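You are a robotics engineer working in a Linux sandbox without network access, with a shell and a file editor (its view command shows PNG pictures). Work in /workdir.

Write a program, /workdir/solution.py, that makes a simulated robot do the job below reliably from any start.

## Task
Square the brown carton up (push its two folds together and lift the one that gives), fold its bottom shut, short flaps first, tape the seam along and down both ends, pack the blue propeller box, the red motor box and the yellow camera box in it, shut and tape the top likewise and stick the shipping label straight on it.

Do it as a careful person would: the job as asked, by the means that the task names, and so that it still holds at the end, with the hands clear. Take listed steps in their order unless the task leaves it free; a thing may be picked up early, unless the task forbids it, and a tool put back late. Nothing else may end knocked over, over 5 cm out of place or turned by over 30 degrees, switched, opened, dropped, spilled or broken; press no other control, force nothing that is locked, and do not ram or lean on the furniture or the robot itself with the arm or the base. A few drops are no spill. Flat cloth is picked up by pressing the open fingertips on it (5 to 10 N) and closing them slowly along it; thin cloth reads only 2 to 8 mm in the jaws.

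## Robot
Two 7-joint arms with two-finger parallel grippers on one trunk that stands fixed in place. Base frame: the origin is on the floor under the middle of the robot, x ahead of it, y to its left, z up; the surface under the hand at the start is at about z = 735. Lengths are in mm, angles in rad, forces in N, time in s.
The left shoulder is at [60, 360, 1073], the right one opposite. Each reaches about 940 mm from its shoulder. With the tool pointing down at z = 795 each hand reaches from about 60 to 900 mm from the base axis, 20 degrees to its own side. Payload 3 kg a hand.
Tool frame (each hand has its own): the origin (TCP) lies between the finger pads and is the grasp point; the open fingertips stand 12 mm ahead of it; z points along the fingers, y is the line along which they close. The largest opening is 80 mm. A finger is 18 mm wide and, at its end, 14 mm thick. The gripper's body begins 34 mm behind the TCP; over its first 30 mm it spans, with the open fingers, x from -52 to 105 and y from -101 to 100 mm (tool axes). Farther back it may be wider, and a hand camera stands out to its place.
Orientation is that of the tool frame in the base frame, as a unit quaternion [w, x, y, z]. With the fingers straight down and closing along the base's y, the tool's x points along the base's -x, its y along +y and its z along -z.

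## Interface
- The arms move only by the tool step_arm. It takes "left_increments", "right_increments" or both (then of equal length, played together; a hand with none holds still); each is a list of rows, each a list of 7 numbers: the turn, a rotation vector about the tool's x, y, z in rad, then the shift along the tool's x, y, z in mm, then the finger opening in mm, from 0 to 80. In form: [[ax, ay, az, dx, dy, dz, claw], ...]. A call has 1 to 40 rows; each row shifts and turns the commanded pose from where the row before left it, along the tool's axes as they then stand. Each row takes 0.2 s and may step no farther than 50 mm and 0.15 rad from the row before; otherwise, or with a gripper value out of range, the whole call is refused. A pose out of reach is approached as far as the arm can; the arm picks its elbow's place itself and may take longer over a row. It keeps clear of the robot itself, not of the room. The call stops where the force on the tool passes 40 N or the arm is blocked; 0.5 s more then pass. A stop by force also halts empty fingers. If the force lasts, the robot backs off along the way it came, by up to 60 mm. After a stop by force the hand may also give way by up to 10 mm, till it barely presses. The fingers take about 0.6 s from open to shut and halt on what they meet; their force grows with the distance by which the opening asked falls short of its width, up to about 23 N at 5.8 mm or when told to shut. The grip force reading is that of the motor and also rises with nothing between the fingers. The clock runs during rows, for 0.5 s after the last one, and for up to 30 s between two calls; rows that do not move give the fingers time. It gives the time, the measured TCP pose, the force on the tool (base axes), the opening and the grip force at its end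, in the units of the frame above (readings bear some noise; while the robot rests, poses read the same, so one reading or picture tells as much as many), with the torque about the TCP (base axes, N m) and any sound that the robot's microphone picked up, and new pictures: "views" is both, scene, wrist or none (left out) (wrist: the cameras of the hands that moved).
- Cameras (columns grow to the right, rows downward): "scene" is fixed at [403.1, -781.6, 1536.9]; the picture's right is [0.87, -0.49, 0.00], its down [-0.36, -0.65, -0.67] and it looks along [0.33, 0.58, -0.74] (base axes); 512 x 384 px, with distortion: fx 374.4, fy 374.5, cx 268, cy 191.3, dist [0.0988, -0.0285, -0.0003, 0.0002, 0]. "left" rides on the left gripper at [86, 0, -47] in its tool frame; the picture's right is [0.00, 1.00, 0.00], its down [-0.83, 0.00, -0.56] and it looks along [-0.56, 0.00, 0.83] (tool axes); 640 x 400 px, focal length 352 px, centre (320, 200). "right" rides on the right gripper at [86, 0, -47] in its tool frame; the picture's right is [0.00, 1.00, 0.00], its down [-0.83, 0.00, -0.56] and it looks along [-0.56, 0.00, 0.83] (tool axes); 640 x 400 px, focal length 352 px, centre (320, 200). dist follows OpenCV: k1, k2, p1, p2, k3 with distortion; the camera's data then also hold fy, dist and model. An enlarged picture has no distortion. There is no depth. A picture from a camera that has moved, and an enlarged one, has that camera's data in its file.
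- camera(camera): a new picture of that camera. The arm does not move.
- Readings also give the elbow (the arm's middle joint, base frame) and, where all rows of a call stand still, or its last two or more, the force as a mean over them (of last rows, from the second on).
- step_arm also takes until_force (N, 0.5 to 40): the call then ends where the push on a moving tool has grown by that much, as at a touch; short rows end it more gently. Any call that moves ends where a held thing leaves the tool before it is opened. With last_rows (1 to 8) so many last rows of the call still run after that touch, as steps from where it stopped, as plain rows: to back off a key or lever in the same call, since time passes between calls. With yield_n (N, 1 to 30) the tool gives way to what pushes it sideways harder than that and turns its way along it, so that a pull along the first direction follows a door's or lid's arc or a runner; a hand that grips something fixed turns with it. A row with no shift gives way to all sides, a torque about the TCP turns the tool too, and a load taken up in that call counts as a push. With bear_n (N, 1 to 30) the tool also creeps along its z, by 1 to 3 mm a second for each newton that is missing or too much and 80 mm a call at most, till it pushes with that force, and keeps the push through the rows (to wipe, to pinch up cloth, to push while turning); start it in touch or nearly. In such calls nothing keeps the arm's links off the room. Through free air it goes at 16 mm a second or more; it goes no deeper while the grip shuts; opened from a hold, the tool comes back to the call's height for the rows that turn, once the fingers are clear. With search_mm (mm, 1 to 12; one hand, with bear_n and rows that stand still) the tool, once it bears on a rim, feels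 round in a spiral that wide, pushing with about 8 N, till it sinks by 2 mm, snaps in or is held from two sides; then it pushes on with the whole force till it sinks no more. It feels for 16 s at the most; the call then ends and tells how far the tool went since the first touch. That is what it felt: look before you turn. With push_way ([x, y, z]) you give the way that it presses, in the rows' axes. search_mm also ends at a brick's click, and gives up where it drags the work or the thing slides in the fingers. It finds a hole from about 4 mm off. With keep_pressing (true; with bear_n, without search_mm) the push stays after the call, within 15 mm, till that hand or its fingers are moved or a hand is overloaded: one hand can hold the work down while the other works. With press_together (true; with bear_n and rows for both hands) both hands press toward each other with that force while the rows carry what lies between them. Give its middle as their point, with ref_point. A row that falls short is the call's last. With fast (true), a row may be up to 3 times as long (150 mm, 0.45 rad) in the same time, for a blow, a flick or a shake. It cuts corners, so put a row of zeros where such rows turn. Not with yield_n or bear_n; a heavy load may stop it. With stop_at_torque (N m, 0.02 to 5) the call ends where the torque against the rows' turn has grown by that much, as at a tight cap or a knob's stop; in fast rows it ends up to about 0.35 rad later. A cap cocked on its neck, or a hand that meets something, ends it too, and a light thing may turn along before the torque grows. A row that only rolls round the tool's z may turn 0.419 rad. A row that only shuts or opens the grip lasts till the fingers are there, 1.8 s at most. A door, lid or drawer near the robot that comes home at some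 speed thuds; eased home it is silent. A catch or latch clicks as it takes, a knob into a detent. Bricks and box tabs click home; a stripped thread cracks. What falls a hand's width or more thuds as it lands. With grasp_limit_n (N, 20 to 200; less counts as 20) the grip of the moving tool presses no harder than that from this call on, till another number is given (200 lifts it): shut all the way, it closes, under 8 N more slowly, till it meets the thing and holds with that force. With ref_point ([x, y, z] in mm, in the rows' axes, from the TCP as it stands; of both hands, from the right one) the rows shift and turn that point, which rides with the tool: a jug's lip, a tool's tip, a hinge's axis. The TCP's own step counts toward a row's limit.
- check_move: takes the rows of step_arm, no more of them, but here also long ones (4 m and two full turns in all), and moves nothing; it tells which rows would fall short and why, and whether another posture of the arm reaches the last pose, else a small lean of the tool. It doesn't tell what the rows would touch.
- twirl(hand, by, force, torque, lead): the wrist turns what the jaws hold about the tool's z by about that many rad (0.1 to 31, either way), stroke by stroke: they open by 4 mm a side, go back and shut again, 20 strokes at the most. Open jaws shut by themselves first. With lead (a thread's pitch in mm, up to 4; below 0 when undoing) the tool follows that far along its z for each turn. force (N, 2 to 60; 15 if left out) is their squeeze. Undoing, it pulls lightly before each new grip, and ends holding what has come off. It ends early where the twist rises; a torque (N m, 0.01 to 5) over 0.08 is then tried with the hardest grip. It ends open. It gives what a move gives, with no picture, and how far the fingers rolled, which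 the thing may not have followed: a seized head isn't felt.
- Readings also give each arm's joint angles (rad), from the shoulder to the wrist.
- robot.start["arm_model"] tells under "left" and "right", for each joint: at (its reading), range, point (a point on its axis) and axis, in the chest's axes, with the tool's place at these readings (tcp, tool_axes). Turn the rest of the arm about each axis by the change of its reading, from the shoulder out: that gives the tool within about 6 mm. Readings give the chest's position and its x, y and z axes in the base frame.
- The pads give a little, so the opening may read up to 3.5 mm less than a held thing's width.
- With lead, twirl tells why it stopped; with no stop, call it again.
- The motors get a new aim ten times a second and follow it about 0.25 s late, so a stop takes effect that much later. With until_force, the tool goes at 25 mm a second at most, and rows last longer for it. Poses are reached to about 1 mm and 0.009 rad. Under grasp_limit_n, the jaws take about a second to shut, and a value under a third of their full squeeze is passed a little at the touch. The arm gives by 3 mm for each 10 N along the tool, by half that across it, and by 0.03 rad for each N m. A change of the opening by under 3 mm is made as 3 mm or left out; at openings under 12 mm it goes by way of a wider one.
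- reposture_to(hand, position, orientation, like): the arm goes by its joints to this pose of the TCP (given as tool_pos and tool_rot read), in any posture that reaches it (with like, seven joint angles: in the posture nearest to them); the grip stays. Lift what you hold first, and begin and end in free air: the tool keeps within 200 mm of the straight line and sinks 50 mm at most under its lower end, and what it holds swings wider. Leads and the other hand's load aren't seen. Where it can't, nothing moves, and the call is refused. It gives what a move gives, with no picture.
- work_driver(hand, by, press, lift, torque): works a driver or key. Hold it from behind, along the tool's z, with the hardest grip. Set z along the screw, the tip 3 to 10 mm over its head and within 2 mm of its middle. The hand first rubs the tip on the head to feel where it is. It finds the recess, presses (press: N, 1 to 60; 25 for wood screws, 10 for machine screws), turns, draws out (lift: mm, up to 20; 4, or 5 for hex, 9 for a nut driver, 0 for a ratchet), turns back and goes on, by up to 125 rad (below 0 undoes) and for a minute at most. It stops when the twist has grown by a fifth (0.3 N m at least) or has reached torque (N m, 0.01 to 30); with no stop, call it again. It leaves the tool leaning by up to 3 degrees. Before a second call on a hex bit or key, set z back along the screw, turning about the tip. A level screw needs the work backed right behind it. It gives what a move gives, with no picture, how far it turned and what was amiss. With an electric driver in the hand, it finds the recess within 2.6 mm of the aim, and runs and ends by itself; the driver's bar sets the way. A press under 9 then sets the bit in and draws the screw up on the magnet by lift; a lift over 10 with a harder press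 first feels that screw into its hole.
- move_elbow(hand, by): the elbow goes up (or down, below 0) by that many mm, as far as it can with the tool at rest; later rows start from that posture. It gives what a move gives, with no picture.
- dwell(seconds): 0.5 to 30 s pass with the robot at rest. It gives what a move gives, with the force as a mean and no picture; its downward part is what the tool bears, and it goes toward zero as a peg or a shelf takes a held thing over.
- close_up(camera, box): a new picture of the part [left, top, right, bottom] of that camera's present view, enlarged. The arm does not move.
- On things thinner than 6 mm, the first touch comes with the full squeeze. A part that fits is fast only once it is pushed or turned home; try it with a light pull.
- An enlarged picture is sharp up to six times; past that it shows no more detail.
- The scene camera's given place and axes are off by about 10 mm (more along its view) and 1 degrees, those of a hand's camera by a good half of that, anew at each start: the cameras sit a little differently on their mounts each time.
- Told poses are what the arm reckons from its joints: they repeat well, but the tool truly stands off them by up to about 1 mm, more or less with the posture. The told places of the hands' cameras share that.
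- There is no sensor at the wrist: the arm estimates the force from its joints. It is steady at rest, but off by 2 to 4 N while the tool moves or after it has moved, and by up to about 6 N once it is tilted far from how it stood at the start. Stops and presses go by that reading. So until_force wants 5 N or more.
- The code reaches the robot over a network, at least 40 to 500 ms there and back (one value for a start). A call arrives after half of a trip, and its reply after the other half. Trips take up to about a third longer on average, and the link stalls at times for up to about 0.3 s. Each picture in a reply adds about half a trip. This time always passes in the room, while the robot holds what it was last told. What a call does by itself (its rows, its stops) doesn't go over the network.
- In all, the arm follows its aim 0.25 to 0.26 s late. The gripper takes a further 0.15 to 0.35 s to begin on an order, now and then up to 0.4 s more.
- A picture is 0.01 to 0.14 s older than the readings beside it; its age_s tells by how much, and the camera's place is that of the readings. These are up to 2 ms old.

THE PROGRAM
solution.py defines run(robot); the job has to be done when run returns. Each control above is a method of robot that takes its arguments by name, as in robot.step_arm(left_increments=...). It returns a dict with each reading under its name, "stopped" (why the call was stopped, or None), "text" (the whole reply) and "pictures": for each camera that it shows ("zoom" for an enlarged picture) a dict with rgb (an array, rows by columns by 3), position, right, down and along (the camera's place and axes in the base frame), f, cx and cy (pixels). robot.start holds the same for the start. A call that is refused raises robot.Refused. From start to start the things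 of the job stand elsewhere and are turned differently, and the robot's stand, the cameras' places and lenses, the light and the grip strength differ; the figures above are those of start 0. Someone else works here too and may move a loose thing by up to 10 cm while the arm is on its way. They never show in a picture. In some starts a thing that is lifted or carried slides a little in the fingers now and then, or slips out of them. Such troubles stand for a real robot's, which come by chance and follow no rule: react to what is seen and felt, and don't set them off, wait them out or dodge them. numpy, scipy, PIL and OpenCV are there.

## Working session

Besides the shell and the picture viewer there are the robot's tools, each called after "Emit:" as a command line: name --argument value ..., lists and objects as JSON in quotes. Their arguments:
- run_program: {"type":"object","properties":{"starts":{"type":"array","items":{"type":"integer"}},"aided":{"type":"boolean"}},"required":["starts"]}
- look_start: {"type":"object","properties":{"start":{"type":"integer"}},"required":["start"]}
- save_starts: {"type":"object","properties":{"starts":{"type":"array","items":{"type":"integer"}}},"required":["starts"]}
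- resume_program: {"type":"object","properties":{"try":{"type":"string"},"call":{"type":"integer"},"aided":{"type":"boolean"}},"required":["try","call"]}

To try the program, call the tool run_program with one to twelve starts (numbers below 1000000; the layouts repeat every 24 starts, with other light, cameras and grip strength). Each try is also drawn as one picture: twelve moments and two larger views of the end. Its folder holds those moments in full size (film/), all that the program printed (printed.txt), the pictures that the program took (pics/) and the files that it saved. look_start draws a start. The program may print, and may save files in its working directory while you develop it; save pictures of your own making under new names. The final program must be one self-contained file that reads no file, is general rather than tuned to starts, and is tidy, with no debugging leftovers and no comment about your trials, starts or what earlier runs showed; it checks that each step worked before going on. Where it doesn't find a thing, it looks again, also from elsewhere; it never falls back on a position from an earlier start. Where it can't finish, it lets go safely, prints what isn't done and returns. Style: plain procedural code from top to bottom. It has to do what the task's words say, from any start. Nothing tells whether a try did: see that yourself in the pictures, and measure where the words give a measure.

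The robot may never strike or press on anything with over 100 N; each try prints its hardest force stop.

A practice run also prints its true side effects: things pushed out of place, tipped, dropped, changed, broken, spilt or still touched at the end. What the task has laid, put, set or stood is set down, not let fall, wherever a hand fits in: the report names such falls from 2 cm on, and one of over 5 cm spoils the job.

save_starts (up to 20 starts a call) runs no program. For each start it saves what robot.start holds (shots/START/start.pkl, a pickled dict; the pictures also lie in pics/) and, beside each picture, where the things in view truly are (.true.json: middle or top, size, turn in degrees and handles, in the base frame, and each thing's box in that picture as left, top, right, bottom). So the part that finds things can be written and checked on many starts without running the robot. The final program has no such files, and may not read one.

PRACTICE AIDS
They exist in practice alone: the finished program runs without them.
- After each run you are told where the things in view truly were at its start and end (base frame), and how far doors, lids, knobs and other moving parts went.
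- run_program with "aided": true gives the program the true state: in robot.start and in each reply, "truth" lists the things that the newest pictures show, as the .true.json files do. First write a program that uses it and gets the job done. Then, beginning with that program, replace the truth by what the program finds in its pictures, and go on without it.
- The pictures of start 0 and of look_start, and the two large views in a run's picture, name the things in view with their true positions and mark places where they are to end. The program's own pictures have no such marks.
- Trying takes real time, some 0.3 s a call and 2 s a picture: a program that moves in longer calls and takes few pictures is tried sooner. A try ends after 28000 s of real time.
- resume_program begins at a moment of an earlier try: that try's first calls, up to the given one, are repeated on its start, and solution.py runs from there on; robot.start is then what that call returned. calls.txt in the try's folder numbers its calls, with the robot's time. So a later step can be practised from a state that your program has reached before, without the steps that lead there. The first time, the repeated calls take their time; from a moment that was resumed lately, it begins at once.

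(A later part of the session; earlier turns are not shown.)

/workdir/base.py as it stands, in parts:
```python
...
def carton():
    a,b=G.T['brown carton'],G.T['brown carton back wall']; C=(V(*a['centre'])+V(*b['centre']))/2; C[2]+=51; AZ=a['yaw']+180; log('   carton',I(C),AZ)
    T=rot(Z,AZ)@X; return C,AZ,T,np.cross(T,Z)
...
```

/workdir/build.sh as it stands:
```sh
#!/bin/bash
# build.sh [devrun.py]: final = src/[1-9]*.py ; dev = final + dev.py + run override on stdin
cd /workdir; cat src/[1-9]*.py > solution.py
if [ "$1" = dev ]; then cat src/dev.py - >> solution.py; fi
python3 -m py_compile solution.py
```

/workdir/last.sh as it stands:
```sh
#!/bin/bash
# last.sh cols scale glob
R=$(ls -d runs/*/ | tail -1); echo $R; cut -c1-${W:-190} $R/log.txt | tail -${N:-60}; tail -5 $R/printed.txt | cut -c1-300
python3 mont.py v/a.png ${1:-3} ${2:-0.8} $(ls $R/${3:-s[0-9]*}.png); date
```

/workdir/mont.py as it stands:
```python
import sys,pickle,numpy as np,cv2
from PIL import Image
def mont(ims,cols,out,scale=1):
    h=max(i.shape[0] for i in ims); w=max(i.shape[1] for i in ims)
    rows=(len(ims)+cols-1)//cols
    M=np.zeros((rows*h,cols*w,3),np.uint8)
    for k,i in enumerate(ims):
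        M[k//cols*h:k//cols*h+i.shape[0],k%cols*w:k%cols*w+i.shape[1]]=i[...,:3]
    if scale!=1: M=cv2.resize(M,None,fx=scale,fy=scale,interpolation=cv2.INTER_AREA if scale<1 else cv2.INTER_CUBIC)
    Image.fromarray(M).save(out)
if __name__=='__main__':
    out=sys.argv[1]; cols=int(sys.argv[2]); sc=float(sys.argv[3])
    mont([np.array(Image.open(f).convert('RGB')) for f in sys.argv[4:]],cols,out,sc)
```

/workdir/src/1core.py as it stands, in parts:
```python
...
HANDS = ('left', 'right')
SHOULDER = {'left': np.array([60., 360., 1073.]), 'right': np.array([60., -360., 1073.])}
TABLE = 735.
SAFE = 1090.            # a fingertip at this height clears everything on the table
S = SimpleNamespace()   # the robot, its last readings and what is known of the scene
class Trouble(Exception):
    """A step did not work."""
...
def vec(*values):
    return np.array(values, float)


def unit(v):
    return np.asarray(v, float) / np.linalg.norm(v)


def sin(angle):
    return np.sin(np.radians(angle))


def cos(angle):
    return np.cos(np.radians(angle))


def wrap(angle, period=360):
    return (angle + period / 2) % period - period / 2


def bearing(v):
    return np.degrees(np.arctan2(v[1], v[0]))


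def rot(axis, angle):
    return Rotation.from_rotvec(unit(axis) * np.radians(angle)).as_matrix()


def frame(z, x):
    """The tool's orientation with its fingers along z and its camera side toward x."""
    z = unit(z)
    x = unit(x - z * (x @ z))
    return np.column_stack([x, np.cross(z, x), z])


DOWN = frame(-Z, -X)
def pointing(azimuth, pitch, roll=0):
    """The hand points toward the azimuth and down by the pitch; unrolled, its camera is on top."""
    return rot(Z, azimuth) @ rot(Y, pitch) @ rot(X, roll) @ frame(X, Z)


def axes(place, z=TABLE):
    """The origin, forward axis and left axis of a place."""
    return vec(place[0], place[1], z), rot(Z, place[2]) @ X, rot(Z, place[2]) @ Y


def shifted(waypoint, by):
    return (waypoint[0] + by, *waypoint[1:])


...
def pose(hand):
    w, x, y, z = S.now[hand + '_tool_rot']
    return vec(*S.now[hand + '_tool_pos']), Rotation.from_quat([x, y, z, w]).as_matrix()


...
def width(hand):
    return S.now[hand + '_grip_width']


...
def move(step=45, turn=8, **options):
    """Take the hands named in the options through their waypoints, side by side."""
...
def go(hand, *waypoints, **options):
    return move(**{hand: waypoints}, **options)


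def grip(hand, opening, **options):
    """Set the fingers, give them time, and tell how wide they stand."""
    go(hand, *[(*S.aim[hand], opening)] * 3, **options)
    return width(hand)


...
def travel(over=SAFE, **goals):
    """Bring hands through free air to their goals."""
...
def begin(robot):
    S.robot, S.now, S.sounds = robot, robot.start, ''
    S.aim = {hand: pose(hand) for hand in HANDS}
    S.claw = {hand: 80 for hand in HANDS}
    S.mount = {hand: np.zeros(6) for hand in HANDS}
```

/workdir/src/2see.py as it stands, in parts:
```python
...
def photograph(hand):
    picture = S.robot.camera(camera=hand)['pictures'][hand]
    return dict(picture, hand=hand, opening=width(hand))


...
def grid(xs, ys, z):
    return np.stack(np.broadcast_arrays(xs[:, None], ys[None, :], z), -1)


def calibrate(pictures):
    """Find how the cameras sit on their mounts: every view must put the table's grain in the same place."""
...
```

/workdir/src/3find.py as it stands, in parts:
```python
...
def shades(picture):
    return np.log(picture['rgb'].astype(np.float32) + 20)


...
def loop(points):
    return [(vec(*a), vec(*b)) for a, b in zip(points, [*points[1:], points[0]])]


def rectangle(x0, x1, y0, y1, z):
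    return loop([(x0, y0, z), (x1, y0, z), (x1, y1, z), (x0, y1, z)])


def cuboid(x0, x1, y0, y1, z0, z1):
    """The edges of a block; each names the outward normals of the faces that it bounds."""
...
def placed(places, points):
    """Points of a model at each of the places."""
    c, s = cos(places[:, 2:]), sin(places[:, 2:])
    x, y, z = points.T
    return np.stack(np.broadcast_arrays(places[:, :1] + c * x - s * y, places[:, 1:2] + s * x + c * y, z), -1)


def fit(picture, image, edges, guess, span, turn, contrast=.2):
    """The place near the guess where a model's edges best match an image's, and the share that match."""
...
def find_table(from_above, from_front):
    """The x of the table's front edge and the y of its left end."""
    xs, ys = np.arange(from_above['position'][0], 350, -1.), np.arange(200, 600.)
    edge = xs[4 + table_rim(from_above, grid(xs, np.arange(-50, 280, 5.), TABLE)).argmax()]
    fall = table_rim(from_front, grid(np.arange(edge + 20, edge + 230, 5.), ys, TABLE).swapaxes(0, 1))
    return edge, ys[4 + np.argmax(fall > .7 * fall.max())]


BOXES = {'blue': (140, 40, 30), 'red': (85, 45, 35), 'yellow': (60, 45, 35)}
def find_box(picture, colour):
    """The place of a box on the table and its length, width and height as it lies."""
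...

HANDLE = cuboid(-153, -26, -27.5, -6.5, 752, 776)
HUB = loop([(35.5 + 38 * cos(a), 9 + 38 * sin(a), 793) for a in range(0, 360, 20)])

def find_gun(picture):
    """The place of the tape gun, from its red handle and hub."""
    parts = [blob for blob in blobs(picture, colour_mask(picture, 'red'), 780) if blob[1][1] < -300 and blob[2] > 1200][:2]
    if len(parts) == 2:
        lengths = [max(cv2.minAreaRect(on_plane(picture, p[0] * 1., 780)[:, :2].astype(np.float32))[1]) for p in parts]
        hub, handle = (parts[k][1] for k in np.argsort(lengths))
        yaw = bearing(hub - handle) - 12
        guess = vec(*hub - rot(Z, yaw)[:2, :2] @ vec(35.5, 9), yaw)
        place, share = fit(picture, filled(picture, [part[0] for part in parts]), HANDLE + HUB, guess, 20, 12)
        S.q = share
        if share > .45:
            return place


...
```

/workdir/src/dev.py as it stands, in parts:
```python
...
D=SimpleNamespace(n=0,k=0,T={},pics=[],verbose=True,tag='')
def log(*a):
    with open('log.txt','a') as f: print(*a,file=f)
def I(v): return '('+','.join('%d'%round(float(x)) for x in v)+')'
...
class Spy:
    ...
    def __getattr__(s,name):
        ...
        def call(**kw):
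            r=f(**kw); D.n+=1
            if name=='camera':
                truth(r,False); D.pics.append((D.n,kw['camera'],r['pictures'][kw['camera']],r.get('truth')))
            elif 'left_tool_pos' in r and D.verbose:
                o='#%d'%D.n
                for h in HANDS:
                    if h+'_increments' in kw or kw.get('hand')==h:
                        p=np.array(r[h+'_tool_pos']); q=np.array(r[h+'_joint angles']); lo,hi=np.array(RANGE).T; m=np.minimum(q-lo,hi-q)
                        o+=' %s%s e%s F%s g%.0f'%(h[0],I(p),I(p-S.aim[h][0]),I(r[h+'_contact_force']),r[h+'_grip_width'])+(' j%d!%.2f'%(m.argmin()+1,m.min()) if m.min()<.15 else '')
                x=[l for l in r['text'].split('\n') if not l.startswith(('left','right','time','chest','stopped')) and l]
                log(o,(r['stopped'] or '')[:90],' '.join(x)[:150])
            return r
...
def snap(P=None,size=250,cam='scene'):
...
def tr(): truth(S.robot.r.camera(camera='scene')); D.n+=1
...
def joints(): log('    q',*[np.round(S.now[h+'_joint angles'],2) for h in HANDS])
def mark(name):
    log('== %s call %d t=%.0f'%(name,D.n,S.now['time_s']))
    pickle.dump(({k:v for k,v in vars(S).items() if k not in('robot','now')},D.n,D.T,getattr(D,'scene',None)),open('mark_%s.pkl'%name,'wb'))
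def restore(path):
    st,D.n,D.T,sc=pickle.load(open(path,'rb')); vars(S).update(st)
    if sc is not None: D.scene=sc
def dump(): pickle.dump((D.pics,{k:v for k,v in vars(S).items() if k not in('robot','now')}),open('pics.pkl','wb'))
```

View /workdir/v/a.png

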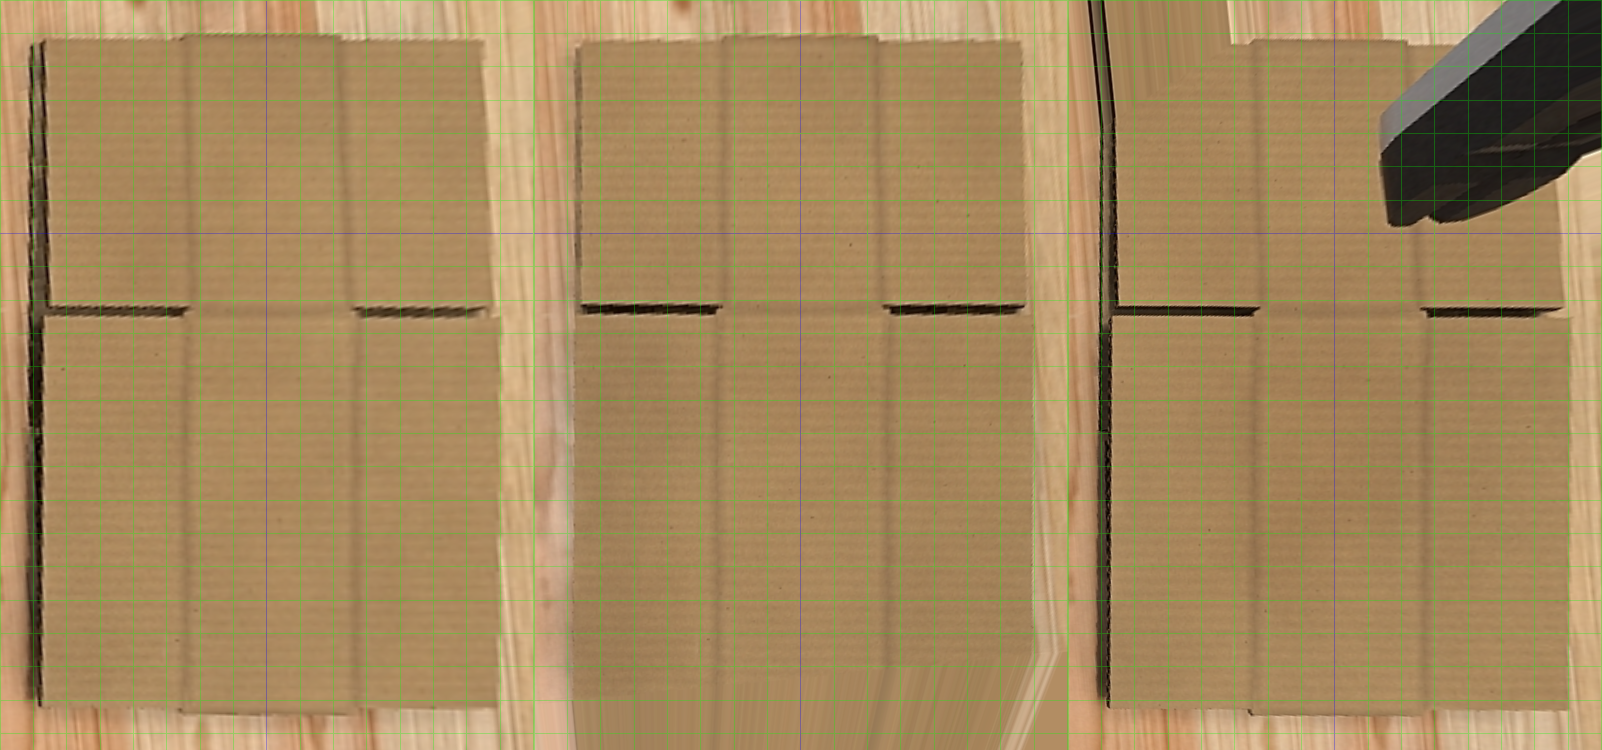

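```bash
cd /workdir; python3 - <<'E'
s=open('src/3find.py').read()
s=s.replace("HANDLE = cuboid(-153, -26, -27.5, -6.5, 752, 776)","HANDLE = cuboid(-152.5, -26, -27, -8, 749.5, 778.5)")
s=s.replace("(35.5 + 38 * cos(a), 9 + 38 * sin(a), 793)","(34 + 36 * cos(a), 10.5 + 36 * sin(a), 790)").replace("@ vec(35.5, 9), yaw)","@ vec(34, 10.5), yaw)")
a=s.index("FLAT =")
s=s[:a]+'''# The flat carton, about the middle of its lower long wall: bottom flaps toward -x, left fold at +y.
FLAT = (loop([(-133, 117, 742.5), (133, 117, 742.5), (133, -48, 748.5), (137, -48, 749), (137, -287, 749),
              (-137, -287, 749), (-137, -48, 749), (-133, -48, 748.5)])
        + [(vec(s * 51, -48, 747), vec(s * 133, -48, 747)) for s in (-1, 1)])
# The squared carton on its side, in the same axes.
LYING = rectangle(-137, 137, -119, 119, 910)
# The carton on end, about its middle, its seam along x: bottom up with the long flaps open or shut.
STANDING = ([edge for s in (-1, 1) for edge in loop([(-118, s * 86.5, 1008), (118, s * 86.5, 1008),
                                                     (118, s * 86.5, 922), (-118, s * 86.5, 922)])[::2]]
            + [(vec(s * 122, -85, 920), vec(s * 122, 85, 920)) for s in (-1, 1)])
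BOTTOM, TOP = 924, 840      # the height of the shut face when the bottom is up and when the top is up


def shut_edges(top):
    return cuboid(-123, 123, -88, 88, TABLE, top)


def find_carton(picture, edges, guess, span=40, turn=12):
    place, share = fit(picture, shades(picture), edges, guess, span, turn)
    S.q = share
    if share > .45:
        return place


def viewpoint(target, distance, spin=0, lean=0):
    """The pose from which a hand's camera sees the target a little above the middle of its picture."""
    R = rot(Z, spin) @ rot(Y, -lean) @ DOWN
    return target - R @ (vec(86, 0, -47) + distance * vec(-.49, 0, .87)), R, 80


def seek(hand, what, finder, target, distance, spins=(0, -35, 35), here=False):
    """Look for a thing, from other sides and from higher up if need be."""
    views = [viewpoint(target, distance * far, spin) for far in (1, 1.3) for spin in spins]
    for view in [None] * here + views:
        if view is not None:
            travel(over=min(SAFE, max(view[0][2], S.clear)), **{hand: view})
        found = finder(photograph(hand))
        if found is not None:
            return found
    raise Trouble(what + ' was not found')
'''
open('src/3find.py','w').write(s)
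E
cat > src/4boxes.py <<'E'

# ---------------------------------------------------------------- survey

REST = {'left': (vec(420, 300, SAFE), DOWN, 80), 'right': (vec(420, -480, SAFE), DOWN, 80)}
SEAM = -15              # the yaw of the standing carton's seam


def rest(*hands):
    travel(**{hand: REST[hand] for hand in hands})


def survey():
    """Calibrate the cameras, find everything and choose where to work."""
    views = [((vec(400, 150, 1190), rot(Y, -8) @ DOWN), (vec(400, -430, 1190), rot(Y, -8) @ DOWN)),
             ((vec(620, 260, 1080), rot(Z, -90) @ DOWN), (vec(620, -440, 1080), rot(Z, 90) @ DOWN)),
             ((vec(620, 100, 1000), rot(Z, 45) @ DOWN), (vec(620, -340, 1000), rot(Z, -45) @ DOWN))]
    pictures = {hand: [] for hand in HANDS}
    for left, right in views:
        travel(over=0, left=left, right=right)
        for hand in HANDS:
            pictures[hand].append(photograph(hand))
    calibrate(pictures['left'] + pictures['right'])
    S.edge, S.end = find_table(pictures['left'][1], pictures['left'][0])
    S.clear = 900

    def first(hand, what, finder, y):
        for picture in pictures[hand]:
            found = finder(picture)
            if found is not None:
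                return found
        return seek(hand, what, finder, vec(S.edge + 220, y, TABLE), 420)

    S.boxes = {colour: first('left', f'the {colour} box', lambda p: find_box(p, colour), 120) for colour in BOXES}
    S.label = first('left', 'the label', find_label, 120)
    S.gun = first('right', 'the tape gun', find_gun, -560)
    S.carton = first('right', 'the carton', lambda p: find_carton(p, FLAT, vec(S.edge + 190, -170, 0), 150, 40), -250)
    roll = placed(S.gun[None], vec(35, 10, 0)[None])[0, 0]
    S.lying = vec(S.edge + 85, max(-135, roll[1] + 378), 0)
    S.standing = vec(max(S.edge + 112, 600), -130, SEAM)


# ---------------------------------------------------------------- handling the boxes

# How each box is held for packing: the hand's lean, and how far from the box's middle it grips.
HOLDS = {'blue': (10, 18), 'red': (10, -15), 'yellow': (20, 6)}


def hand_points(opening):
    """Points on the outside of the fingers, the gripper's body and its camera, in tool axes."""
    half = opening / 2
    points = [(x, s * y, z) for x in (-10, 10) for s in (-1, 1) for y, z in ((half, 12), (half + 14, 12), (half + 26, -8))]
    points += [(x, y, z) for x in (-19, 19) for y in np.linspace(-102, 102, 9) for z in (-34, -100)]
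    points += [(x, y, z) for x in (-52, 80, 115) for y in (-17, 17) for z in (-45, -85)]
    return np.array(points + [(50 * cos(a), 50 * sin(a), z) for a in range(0, 360, 45) for z in (-112, -160, -200)])


def gap(points, solids):
    """The least distance from points to solids, each a place, half a length, half a width and a top."""
    least = np.inf
    for place, length, breadth, top in solids:
        local = (points - vec(*place[:2], top)) @ rot(Z, place[2])
        outside = np.stack([np.abs(local[..., 0]) - length, np.abs(local[..., 1]) - breadth, local[..., 2]], -1)
        least = np.minimum(least, (np.linalg.norm(np.maximum(outside, 0), axis=-1) + np.minimum(outside.max(-1), 0)).min(-1))
    return least


def obstacles(but, packing):
    """What stands around a box: the feeder, the other boxes and, for packing, the open carton."""
    solids = [(vec(*placed(S.label[None], vec(14, 0, 0)[None])[0, 0, :2], S.label[2]), 73, 60, 812)]
    solids += [(place, size[0] / 2, size[1] / 2, TABLE + size[2]) for colour, (place, size) in S.boxes.items() if colour != but]
    return solids + [(S.standing, 125, 110, 870), (S.standing, 125, 140, 925)] * packing


def reach(hand, p, R):
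    """How far the wrist is from the shoulder, measured level."""
    return np.linalg.norm((p - 207 * R[:, 2] - SHOULDER[hand])[:2])


def best_grasp(colour, place, size, packing):
    """The roomiest way for the left hand to take a box, or None: a waypoint, the yaw, tilt and offset of the hold."""
    tilt, offset = HOLDS[colour]
    ways = [(tilt, offset)] if packing else [(t, o * (size[0] / 2 - 18)) for t in (0, 10, -10, 20, -20) for o in (0, -.7, .7)]
    solids, opening, options = obstacles(colour, packing), min(size[1] + 20, 80), []
    for yaw in (place[2], place[2] + 180):
        for tilt, offset in ways:
            for roll in (0, -6, 6, -12, 12):
                R = rot(Z, yaw) @ rot(X, roll) @ rot(Y, tilt) @ DOWN
                p = vec(*place[:2], TABLE + size[2] - 3) + rot(Z, yaw) @ X * offset
                room = gap(p + hand_points(opening) @ R.T, solids)
                far = reach('left', p, R)
                twist = wrap(yaw - bearing(p - SHOULDER['left']) + 45)
                if room > 4 and far < 775 and abs(twist) < 150:
                    cost = abs(roll) + (abs(tilt) + abs(offset)) / 4 * (not packing) + abs(twist) / 40
                    options.append((min(room, 20) - cost - max(far - 740, 0) / 3, (p, R, opening), (yaw, tilt, offset)))
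    return max(options, key=lambda option: option[0])[1:] if options else None


def held_at(place, z, hold):
    """The pose that brings the held box level to a place, its top at height z."""
    _, tilt, offset = hold
    return vec(*place[:2], z - 3) + rot(Z, place[2]) @ X * offset, rot(Z, place[2]) @ rot(Y, tilt) @ DOWN


def look_for_box(colour, here=False):
    target = vec(*S.boxes[colour][0][:2], TABLE)
    S.boxes[colour] = seek('left', f'the {colour} box', lambda p: find_box(p, colour), target, 330, here=here)


def take_box(colour, packing):
    """Pick a box up with the left hand and tell how it is held; None if there is no way to take it so."""
    for attempt in range(6):
        place, size = S.boxes[colour]
        grasp = best_grasp(colour, place, size, packing)
        if grasp is None:
            return None
        travel(over=S.clear, left=shifted(grasp[0], Z * 130))
        look_for_box(colour, here=True)
        if np.linalg.norm(S.boxes[colour][0][:2] - place[:2]) > 15:
            continue
        grasp = best_grasp(colour, *S.boxes[colour], packing)
        if grasp is None:
            return None
        travel(over=S.aim['left'][0][2], left=shifted(grasp[0], Z * 45))
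        if not go('left', grasp[0], step=12, until_force=12) and holds(grip('left', 0), colour):
            go('left', shifted(S.aim['left'], Z * 30), step=15)
            if holds(width('left'), colour):
                return grasp[1]
        let_go(colour)
    raise Trouble(f'the {colour} box could not be picked up')


def holds(opening, colour):
    return abs(opening + 1 - S.boxes[colour][1][1]) < 5


def let_go(colour):
    grip('left', min(S.boxes[colour][1][1] + 16, 80))
    go('left', shifted(S.aim['left'], Z * 90))


def outline(place, size):
    return placed(place[None], grid(np.linspace(-.5, .5, 7) * size[0], np.linspace(-.5, .5, 3) * size[1], TABLE).reshape(-1, 3))[0]


def out_of_the_way(colour, place, size):
    points = outline(place, size)
    return points[:, 1].min() > S.lying[1] + 215 and best_grasp(colour, place, size, True) is not None


def parking_spot(colour):
    place, size = S.boxes[colour]
    spots = []
    for x in np.arange(S.edge + 40, S.edge + 300, 15):
        for y in np.arange(S.lying[1] + 240, S.end - 30, 15):
            for yaw in (0, 90):
                points = outline(vec(x, y, yaw), size)
                room = min(gap(points, obstacles(colour, False)) - 40, points[:, 0].min() - S.edge - 12,
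                           S.end - 12 - points[:, 1].max())
                if room > 0:
                    spots.append((min(room, 10) + min(y, 260) / 8 - np.linalg.norm(vec(x, y) - place[:2]) / 40, vec(x, y, yaw)))
    for _, spot in sorted(spots, key=lambda s: -s[0]):
        if out_of_the_way(colour, spot, size):
            return spot
    raise Trouble(f'there is no room to put the {colour} box aside')


def put_aside(colour):
    """Move a box to where it is clear of the work and easy to take."""
    for attempt in range(4):
        if out_of_the_way(colour, *S.boxes[colour]):
            return
        hold = take_box(colour, False)
        if hold is None:
            raise Trouble(f'the {colour} box is out of reach')
        spot, size = parking_spot(colour), S.boxes[colour][1]
        spot[2] = -45 + wrap(spot[2] + 45, 180) if abs(hold[0]) > 0 else spot[2]
        goal = held_at(spot, TABLE + size[2], hold)
        try:
            travel(over=S.clear - 40, left=shifted(goal, Z * 20))
            go('left', shifted(goal, Z * .5), step=8, until_force=12)
            S.boxes[colour] = (spot, size)
        except Trouble:
            if holds(width('left'), colour):
                raise
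        let_go(colour)
        look_for_box(colour, here=True)
    raise Trouble(f'the {colour} box could not be put aside')


def clear_the_table():
    rest('right')
    for colour in sorted(S.boxes, key=lambda c: -S.boxes[c][0][1]):
        put_aside(colour)
E
cat > src/5carton.py <<'E'

# ---------------------------------------------------------------- squaring the carton

def look_at_flat(guess, span=45, turn=20):
    middle = placed(guess[None], vec(0, -85, TABLE)[None])[0, 0]
    S.carton = seek('right', 'the carton', lambda p: find_carton(p, FLAT, guess, span, turn)
                    if find_carton(p, FLAT, guess, span, turn) is not None and S.q > .6
                    else find_carton(p, FLAT, guess, 130, 35), middle, 430)


def drag_carton():
    """Slide the flat carton to the front of the table, where both hands reach it."""
    def pressing(place, height):
        return placed(place[None], vec(0, -105, height)[None])[0, 0], rot(Z, place[2]) @ DOWN, 80

    travel(over=S.clear, left=REST['left'])
    look_at_flat(S.carton)
    for attempt in range(6):
        way = S.lying - S.carton
        if np.linalg.norm(way[:2]) < 14 and abs(way[2]) < 4:
            return
        way[:2] += unit(way[:2]) * 6
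        travel(over=820, right=pressing(S.carton, 775))
        go('right', pressing(S.carton, 754), step=6)
        go('right', pressing(S.carton + way * vec(.35, .5, .15), 754), pressing(S.carton + way, 754), step=12, turn=3)
        go('right', pressing(S.carton + way, 790), step=18)
        look_at_flat(S.lying)
    raise Trouble('the flat carton could not be brought into reach')


def square_up():
    """Push the two folds together and swing the one that gives up; the right hand keeps the carton square."""
    fold, _, left = axes(S.carton)
    fold, Rc = fold + left * 120, rot(Z, S.carton[2])

    def stop(angle, squeeze):
        return fold + left * (max(9, 52 - 60 * cos(angle) / sin(angle)) - squeeze) + Z * 15, Rc @ frame(-Z, Y), 50

    def catch(angle, squeeze):
        R = Rc @ rot(X, 6) @ DOWN
        corner = fold + left * (squeeze - 240 - 170 * cos(angle)) + Z * (170 * sin(angle) + 7.7 * cos(angle) + 2)
        return corner - Z * 80 * sin(6) - R @ vec(0, -40, 12), R, 80

    travel(over=S.clear, left=shifted(stop(2, -12), Z * 20), right=shifted(catch(2, -12), Z * 20))
    move(left=[stop(2, -12)], right=[catch(2, -12)], step=5)
    stages = [(2, 15), (4, 15), (6, 14), (9, 10), (14, 6)] + [(angle, 5) for angle in (20, 30, 45, 53, 60, 70, 80, 90)]
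    for part in (stages[:1], stages[1:3], stages[3:6], stages[6:]):
        move(left=[stop(*stage) for stage in part], right=[catch(*stage) for stage in part], step=6)
    go('left', shifted(S.aim['left'], left * 25), shifted(S.aim['left'], left * 60 + Z * 150))
    S.carton = vec(*(fold - left * 125)[:2], S.carton[2])


def reposture(hand, goal, like):
    x, y, z, w = Rotation.from_matrix(goal[1]).as_quat()
    S.now = S.robot.reposture_to(hand=hand, position=[float(v) for v in goal[0]],
                                 orientation=[float(v) for v in (w, x, y, z)], like=like)
    S.aim[hand] = pose(hand)
    if S.now['stopped']:
        raise Trouble('a change of posture ended early: ' + S.now['stopped'])


def crease_bottom_short_flaps():
    """Fold the short flaps into the lying carton, so far that they spring back to a right angle."""
    middle, ahead, left = axes(S.carton, 792)
    R = pointing(S.carton[2], 0)

    def tip(x, y, opening=0):
        return middle + ahead * (x - 12) + left * y, R, opening

    def pushing(side, angle):
        off = 2 + 14 * abs(cos(angle))
        return tip(-47 - 55 * cos(angle) - off * sin(angle), side * (118 - 55 * sin(angle) + off * cos(angle)))

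    def crease(side):
        go('left', shifted(pushing(side, -15), -ahead * 70), pushing(side, -15), step=25)
        go('left', *[pushing(side, angle) for angle in range(0, 136, 15)], step=10)
        go('left', shifted(pushing(side, 135), -ahead * 40), shifted(pushing(side, 135), -ahead * 150), step=15)

    near = vec(S.edge - 130, S.carton[1] + 150, 900)
    travel(over=900, left=(near, frame(-Z, -Y), 0))
    reposture('left', (near, R), [.9, .8, 0, 2.1, -2.3, 1.4, -.2])
    go('left', shifted(pushing(1, -15), -ahead * 70))
    photograph('left')
    crease(1)
    top = (vec(*middle[:2], 915), rot(Z, S.carton[2]) @ DOWN, 80)
    go('right', shifted(S.aim['right'], Z * 25 - left * 8), shifted(top, Z * 25 - left * 15), step=15)
    go('right', shifted(top, -left * 15), top, step=5)
    crease(-1)
    go('left', tip(-150, 0, 80), tip(-40, 0, 80), step=25)
    go('left', tip(70, 0, 80), step=8)
    grip('left', 0)
    go('left', tip(-20, 0), tip(-190, 0), step=15)
    go('right', shifted(top, Z * 40), step=15)


def stand_bottom_up():
    """Pinch the upper long flap and swing the carton on end."""
    S.clear = 1000
    S.carton = seek('right', 'the squared carton', lambda p: find_carton(p, LYING, S.carton), vec(*S.carton[:2], 910), 330,
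                    spins=(90, 60, 0))
    rest('right')
    middle, ahead, _ = axes(S.carton, 821.5)
    pinch, R = middle - ahead * 109 + Z * 87, pointing(S.carton[2], 0, -90)

    def carrying(share, lift):
        tip = 90 * min(share, 1)
        spin = (S.standing[2] + 90 - S.carton[2]) * share / 2
        Q = rot(Z, spin + S.carton[2]) @ rot(Y, tip) @ rot(Z, -S.carton[2])
        spot = S.carton[:2] + (S.standing[:2] - S.carton[:2]) * share / 2
        return vec(*spot, TABLE + 137 * sin(tip) + 87 * cos(tip) + lift) + Q @ (pinch - middle), Q @ R

    go('left', (pinch - ahead * 75, R, 50))
    go('left', (pinch, R), step=15)
    if not 1 < grip('left', 0) < 7:
        raise Trouble('the long flap was missed')
    go('left', *[carrying(share, 20) for share in np.linspace(0, 2, 13)], step=25)
    go('left', carrying(2, 0), step=5)
    grip('left', 30)
    go('left', shifted(S.aim['left'], Z * 60))
    S.carton, S.clear = S.standing.copy(), SAFE
E
cat >> src/dev.py <<'E'
def check():
    T=D.T
    def e(p,t,dy=0,per=360): return np.round(vec(p[0]-t['centre'][0],p[1]-t['centre'][1],wrap(p[2]-t['yaw']-dy,per)),1)
    o=['edge',round(S.edge),'end',S.end]
    for c,nm in(('blue','blue propeller box'),('red','red motor box'),('yellow','yellow camera box')):
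        if nm in T and c in S.boxes: o+=[c,I(S.boxes[c][0]),e(S.boxes[c][0],T[nm],0,180)]
    if 'shipping label' in T: o+=['label',e(S.label,T['shipping label'],90)]
    if 'red tape gun' in T: o+=['gun',I(S.gun),e(S.gun,T['red tape gun'])]
    log(*o)
def ctruth():
    T=D.T; a,b=T.get('brown carton'),T.get('brown carton back wall')
    log('   carton est',np.round(S.carton,1),'q%.2f'%np.mean(S.q),'true front',a and (a['centre'],a['yaw']),'back',b and b['centre'])
def stages(robot,names,start=None):
    begin(Spy(robot))
    if start: restore(start)
    try:
        for n in names:
            (globals()[n] if isinstance(n,str) else n)()
            if isinstance(n,str):
                if D.verbose: tr()
                ctruth(); mark(n)
                if n in('survey','clear_the_table'): check()
    except Exception as e:
        import traceback; log('FAIL',repr(e),[(f.name,f.lineno) for f in traceback.extract_tb(e.__traceback__)][1:]); joints(); snap()
    dump()
E
sed -i "s/^            if name=='camera':/            if name=='camera':\n                r['pictures'][kw['camera']]['opening']=S.now.get(kw['camera']+'_grip_width',0)/" src/dev.py
./build.sh dev <<'E'
def run(robot):
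    stages(robot,['survey','clear_the_table','drag_carton','square_up','crease_bottom_short_flaps','stand_bottom_up',lambda:snap(vec(*S.carton[:2],850))])
E
```

```text
(no output)
```

Emit:
run_program --starts '[19]' --aided true

```text
start 19: the program ran to its end; ended at 189 s after 69 calls; force stops 0; side effects: order carton back is still touched; picture: runs/037_start19/film.png
truly, at the start (base frame, mm): brown carton middle [684.0, -137.0, 737.0], turned -121.0 degrees; blue propeller box middle [490.0, 69.0, 750.0], turned 89.0 degrees; brown carton inside top [646.0, -114.0, 823.0], turned -121.0 degrees; red motor box middle [598.0, 295.0, 752.0], turned -165.0 degrees; yellow camera box middle [572.0, 103.0, 752.0], turned -160.0 degrees; shipping label middle [752.0, 120.0, 810.0], turned -97.0 degrees; brown carton back bottom flap middle [515.0, -233.0, 747.0], turned to 0.0 degrees (shut 90.0, open 0.0); brown carton right bottom flap middle [500.0, -265.0, 740.0], turned to -0.0 degrees (shut 90.0, open 0.0); brown carton back wall middle [596.0, -282.0, 747.0], turned to 178.0 degrees (shut 90.0, open 0.0); label feeder middle [778.0, 117.0, 772.0], turned -97.0 degrees; brown carton right wall middle [577.0, -312.0, 740.0], turned to 2.0 degrees (shut 90.0, open 0.0); brown carton front bottom flap middle [604.0, -88.0, 737.0], turned to 0.0 degrees (shut 90.0, open 0.0); brown carton left bottom flap middle [625.0, -60.0, 744.0], turned to 0.0 degrees (shut 90.0, open 0.0); brown carton left wall middle [702.0, -107.0, 744.0], turned to 2.0 degrees (shut 90.0, open 0.0); brown carton back top flap middle [676.0, -331.0, 747.0], turned to 0.0 degrees (shut 90.0, open 0.0); brown carton right top flap middle [654.0, -359.0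, 740.0], turned to -0.0 degrees (shut 90.0, open 0.0)
truly, at the end (base frame, mm): brown carton middle [576.0, -78.0, 737.0], turned -103.0 degrees; blue propeller box middle [564.0, 403.0, 750.0], turned 180.0 degrees; brown carton inside top [532.0, -68.0, 823.0], turned -103.0 degrees; red motor box middle [598.0, 295.0, 752.0], turned -165.0 degrees; yellow camera box middle [729.0, 266.0, 752.0], turned -180.0 degrees; shipping label middle [752.0, 120.0, 810.0], turned -97.0 degrees; brown carton back wall middle [576.0, -76.0, 910.0], turned to 89.4 degrees (shut 90.0, open 0.0); brown carton back bottom flap middle [485.0, -56.0, 911.0], turned to -0.8 degrees (shut 90.0, open 0.0); brown carton right bottom flap middle [461.0, -176.0, 823.0], turned to -0.0 degrees (shut 90.0, open 0.0); brown carton back top flap middle [668.0, -97.0, 910.0], turned to 0.0 degrees (shut 90.0, open 0.0); brown carton right wall middle [549.0, -196.0, 824.0], turned to 90.6 degrees (shut 90.0, open 0.0); brown carton left bottom flap middle [520.0, 31.0, 824.0], turned to 41.9 degrees (shut 90.0, open 0.0); brown carton left wall middle [603.0, 41.0, 824.0], turned to 90.6 degrees (shut 90.0, open 0.0); brown carton right top flap middle [637.0, -216.0, 824.0], turned to -0.0 degrees (shut 90.0, open 0.0); brown carton front bottom flap middle [484.0, -58.0, 737.0], turned to 0.1 degrees (shut 90.0, open 0.0); brown carton left top flap middle [691.0, 22.0, 824.0], turned to 0.0 degrees (shut 90.0, open 0.0)
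truly, parts that move: brown carton back bottom flap turns from 90 (shut) to 0 (open) degrees: 0 at the start, -5 to 0 on the way, -0.8 at the end; brown carton right bottom flap turns from 90 (shut) to 0 (open) degrees: -0 at the start, -0 to -0 on the way, -0 at the end; brown carton back wall turns from 90 (shut) to 0 (open) degrees: 178 at the start, 87 to 178 on the way, 89.4 at the end; brown carton right wall turns from 90 (shut) to 0 (open) degrees: 2 at the start, 2 to 93 on the way, 90.6 at the end; brown carton front bottom flap turns from 90 (shut) to 0 (open) degrees: 0 at the start, -1.4 to 0.2 on the way, 0.1 at the end; brown carton left bottom flap turns from 90 (shut) to 0 (open) degrees: 0 at the start, 0 to 79.3 on the way, 41.9 at the end; brown carton left wall turns from 90 (shut) to 0 (open) degrees: 2 at the start, 2 to 93 on the way, 90.6 at the end; brown carton back top flap turns from 90 (shut) to 0 (open) degrees: 0 at the start, 0 to 0 on the way, 0 at the end
```

```bash
cd /workdir; N=100 W=260 ./last.sh 2 1
```

```text
runs/037_start19/
#1 l(400,150,1190) e(0,0,0) F(1,0,0) g80 r(400,-430,1190) e(0,0,0) F(1,-2,3) g80  
#4 l(620,260,1081) e(0,0,1) F(1,0,1) g80 r(620,-440,1080) e(0,0,0) F(1,0,0) g80  
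#7 l(620,100,1002) e(0,0,2) F(0,0,0) g80 r(620,-340,1001) e(0,0,1) F(1,-1,1) g80  
    T (684,-137,737,-121,0) 
   carton est [ 680.3 -135.5  -31. ] q0.69 true front ([684.0, -137.0, 737.0], -121.0) back [596.0, -282.0, 747.0]
== survey call 10 t=14
edge 463 end 446.0 blue (489,70,-91) [-0.8  0.8 -0.1] red (599,294,15) [ 0.5 -0.9  0.5] yellow (572,102,19) [ 0.4 -0.6 -1.4] label [-1.  -0.4  0.4] gun (668,-484,7) [-1.8 -0.3 -0.9]
#11 r(420,-480,1091) e(0,0,1) F(1,-1,2) g80  
#12 l(572,103,898) e(0,0,1) F(1,0,1) g65  
#14 l(573,103,814) e(1,0,2) F(1,1,1) g65  
#15 l(572,104,768) e(0,1,1) F(1,0,0) g65  
#16 l(572,104,768) e(0,1,1) F(0,0,0) g45  
#17 l(572,104,798) e(0,1,1) F(1,0,-1) g45  
#18 l(729,269,789) e(1,1,2) F(0,2,1) g45  
#19 l(729,267,774) e(1,-1,7) F(-2,-1,10) g45  
#20 l(729,267,774) e(1,-1,7) F(1,0,2) g61  
#21 l(727,268,859) e(0,1,1) F(2,0,0) g61  
#23 l(490,70,894) e(1,0,2) F(1,1,2) g61  
#25 l(491,70,809) e(1,0,2) F(1,0,0) g61  
#26 l(491,70,763) e(1,0,1) F(1,1,1) g61  
#27 l(491,71,764) e(1,0,2) F(1,1,0) g39  
#28 l(491,70,794) e(0,0,2) F(2,0,0) g39  
#29 l(562,403,784) e(0,0,2) F(1,0,0) g39  
#30 l(563,403,766) e(0,0,4) F(2,0,1) g39 stopped in row 3 (left hand): the force on the tool changed by as much as was asked; the c 
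#31 l(563,403,766) e(0,0,0) F(2,0,2) g56  
#32 l(563,403,856) e(-1,0,0) F(1,0,0) g56  
    T  
   carton est [ 680.3 -135.5  -31. ] q0.97 true front ([684.0, -137.0, 737.0], -121.0) back [596.0, -282.0, 747.0]
== clear_the_table call 34 t=82
edge 463 end 446.0 blue (564,404,0) [-0.4  0.5 -0.4] red (599,294,15) [ 0.5 -0.9  0.5] yellow (729,267,0) [-0.5  1.3  0.1] label [-1.  -0.4  0.4] gun (668,-484,7) [-1.8 -0.3 -0.9]
#35 l(420,300,1090) e(0,0,0) F(3,1,0) g80  
#36 r(512,-208,1063) e(0,0,1) F(1,-1,2) g80  
#38 r(628,-226,777) e(2,0,2) F(3,-2,1) g80  
#39 r(627,-226,760) e(1,0,6) F(0,0,9) g80  
#40 r(547,-195,760) e(4,0,6) F(6,0,10) g80  
#41 r(544,-196,792) e(1,-1,2) F(2,-1,0) g80  
#42 r(424,-177,1064) e(1,0,2) F(1,0,1) g80  
#44 r(554,-197,777) e(2,-1,2) F(2,-2,2) g80  
#45 r(554,-196,760) e(2,0,6) F(-3,-2,13) g80  
#46 r(547,-197,760) e(5,0,6) F(5,1,11) g80  
#47 r(543,-198,791) e(1,-1,1) F(3,-1,0) g80  
#48 r(424,-177,1063) e(1,0,1) F(1,0,2) g80  
    T  lW=2
   carton est [545.4 -92.6  -0.8] q0.80 true front ([684.0, -137.0, 737.0], -121.0) back [545.0, -262.0, 747.0]
== drag_carton call 50 t=128
#51 l(548,48,771) e(1,0,1) F(2,1,1) g50 r(543,-356,781) e(1,0,2) F(0,-1,0) g80  
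#52 l(548,48,752) e(1,0,2) F(1,0,2) g50 r(543,-355,760) e(1,1,2) F(1,-1,1) g80  
#53 l(550,36,752) e(3,14,2) F(-2,33,8) g50 r(543,-344,761) e(1,-15,3) F(0,-34,1) g80  
#54 l(550,36,751) e(3,13,1) F(-1,33,8) g50 r(543,-343,772) e(1,-14,2) F(1,-31,2) g80  
#55 l(549,37,751) e(2,5,1) F(2,14,3) g50 r(543,-334,813) e(1,-5,3) F(1,-14,3) g80  
#56 l(550,80,755) e(3,5,5) F(1,17,9) g50 r(546,-172,923) e(2,-3,9) F(-5,-10,18) g80  
#57 l(548,136,901) e(0,1,1) F(1,1,0) g50  
    T (548,-94,737,-90,0) lW=92
   carton est [545.3 -97.6  -0.8] q0.80 true front ([548.0, -94.0, 737.0], -90.0) back [548.0, -87.0, 910.0]
== square_up call 58 t=156
#59 l(333,52,902) e(0,0,2) F(1,0,0) g0 j7!0.01  
#60 l(332,53,900) e(0,0,0) F(-2,-2,0) g0  
#61 l(369,53,792) e(0,1,0) F(-2,-2,-1) g0  
#63 l(439,51,792) e(0,0,0) F(-3,0,-1) g0  
#64 l(515,-25,791) e(-3,2,-1) F(-9,7,2) g0  
#65 l(368,-25,792) e(0,-1,0) F(0,-1,-2) g0  
#66 r(546,-113,942) e(1,0,2) F(1,-2,2) g80  
#67 r(548,-97,924) e(3,1,9) F(2,-3,16) g80  
#68 l(365,-230,792) e(-70,13,0) F(-2,-1,-1) g0  
FAIL Trouble('a move ended early: out of reach') [('crease_bottom_short_flaps', 786), ('crease', 773), ('go', 138), ('move', 133)]
    q [ 1.27  1.    0.14  1.68 -1.83  1.57 -0.48] [ 0.94  0.24 -0.44  2.2   0.15  0.72  0.41]
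   snap s01
    T (576,-78,737,-103,0) lbF=42 lW=91
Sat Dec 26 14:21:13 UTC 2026
```

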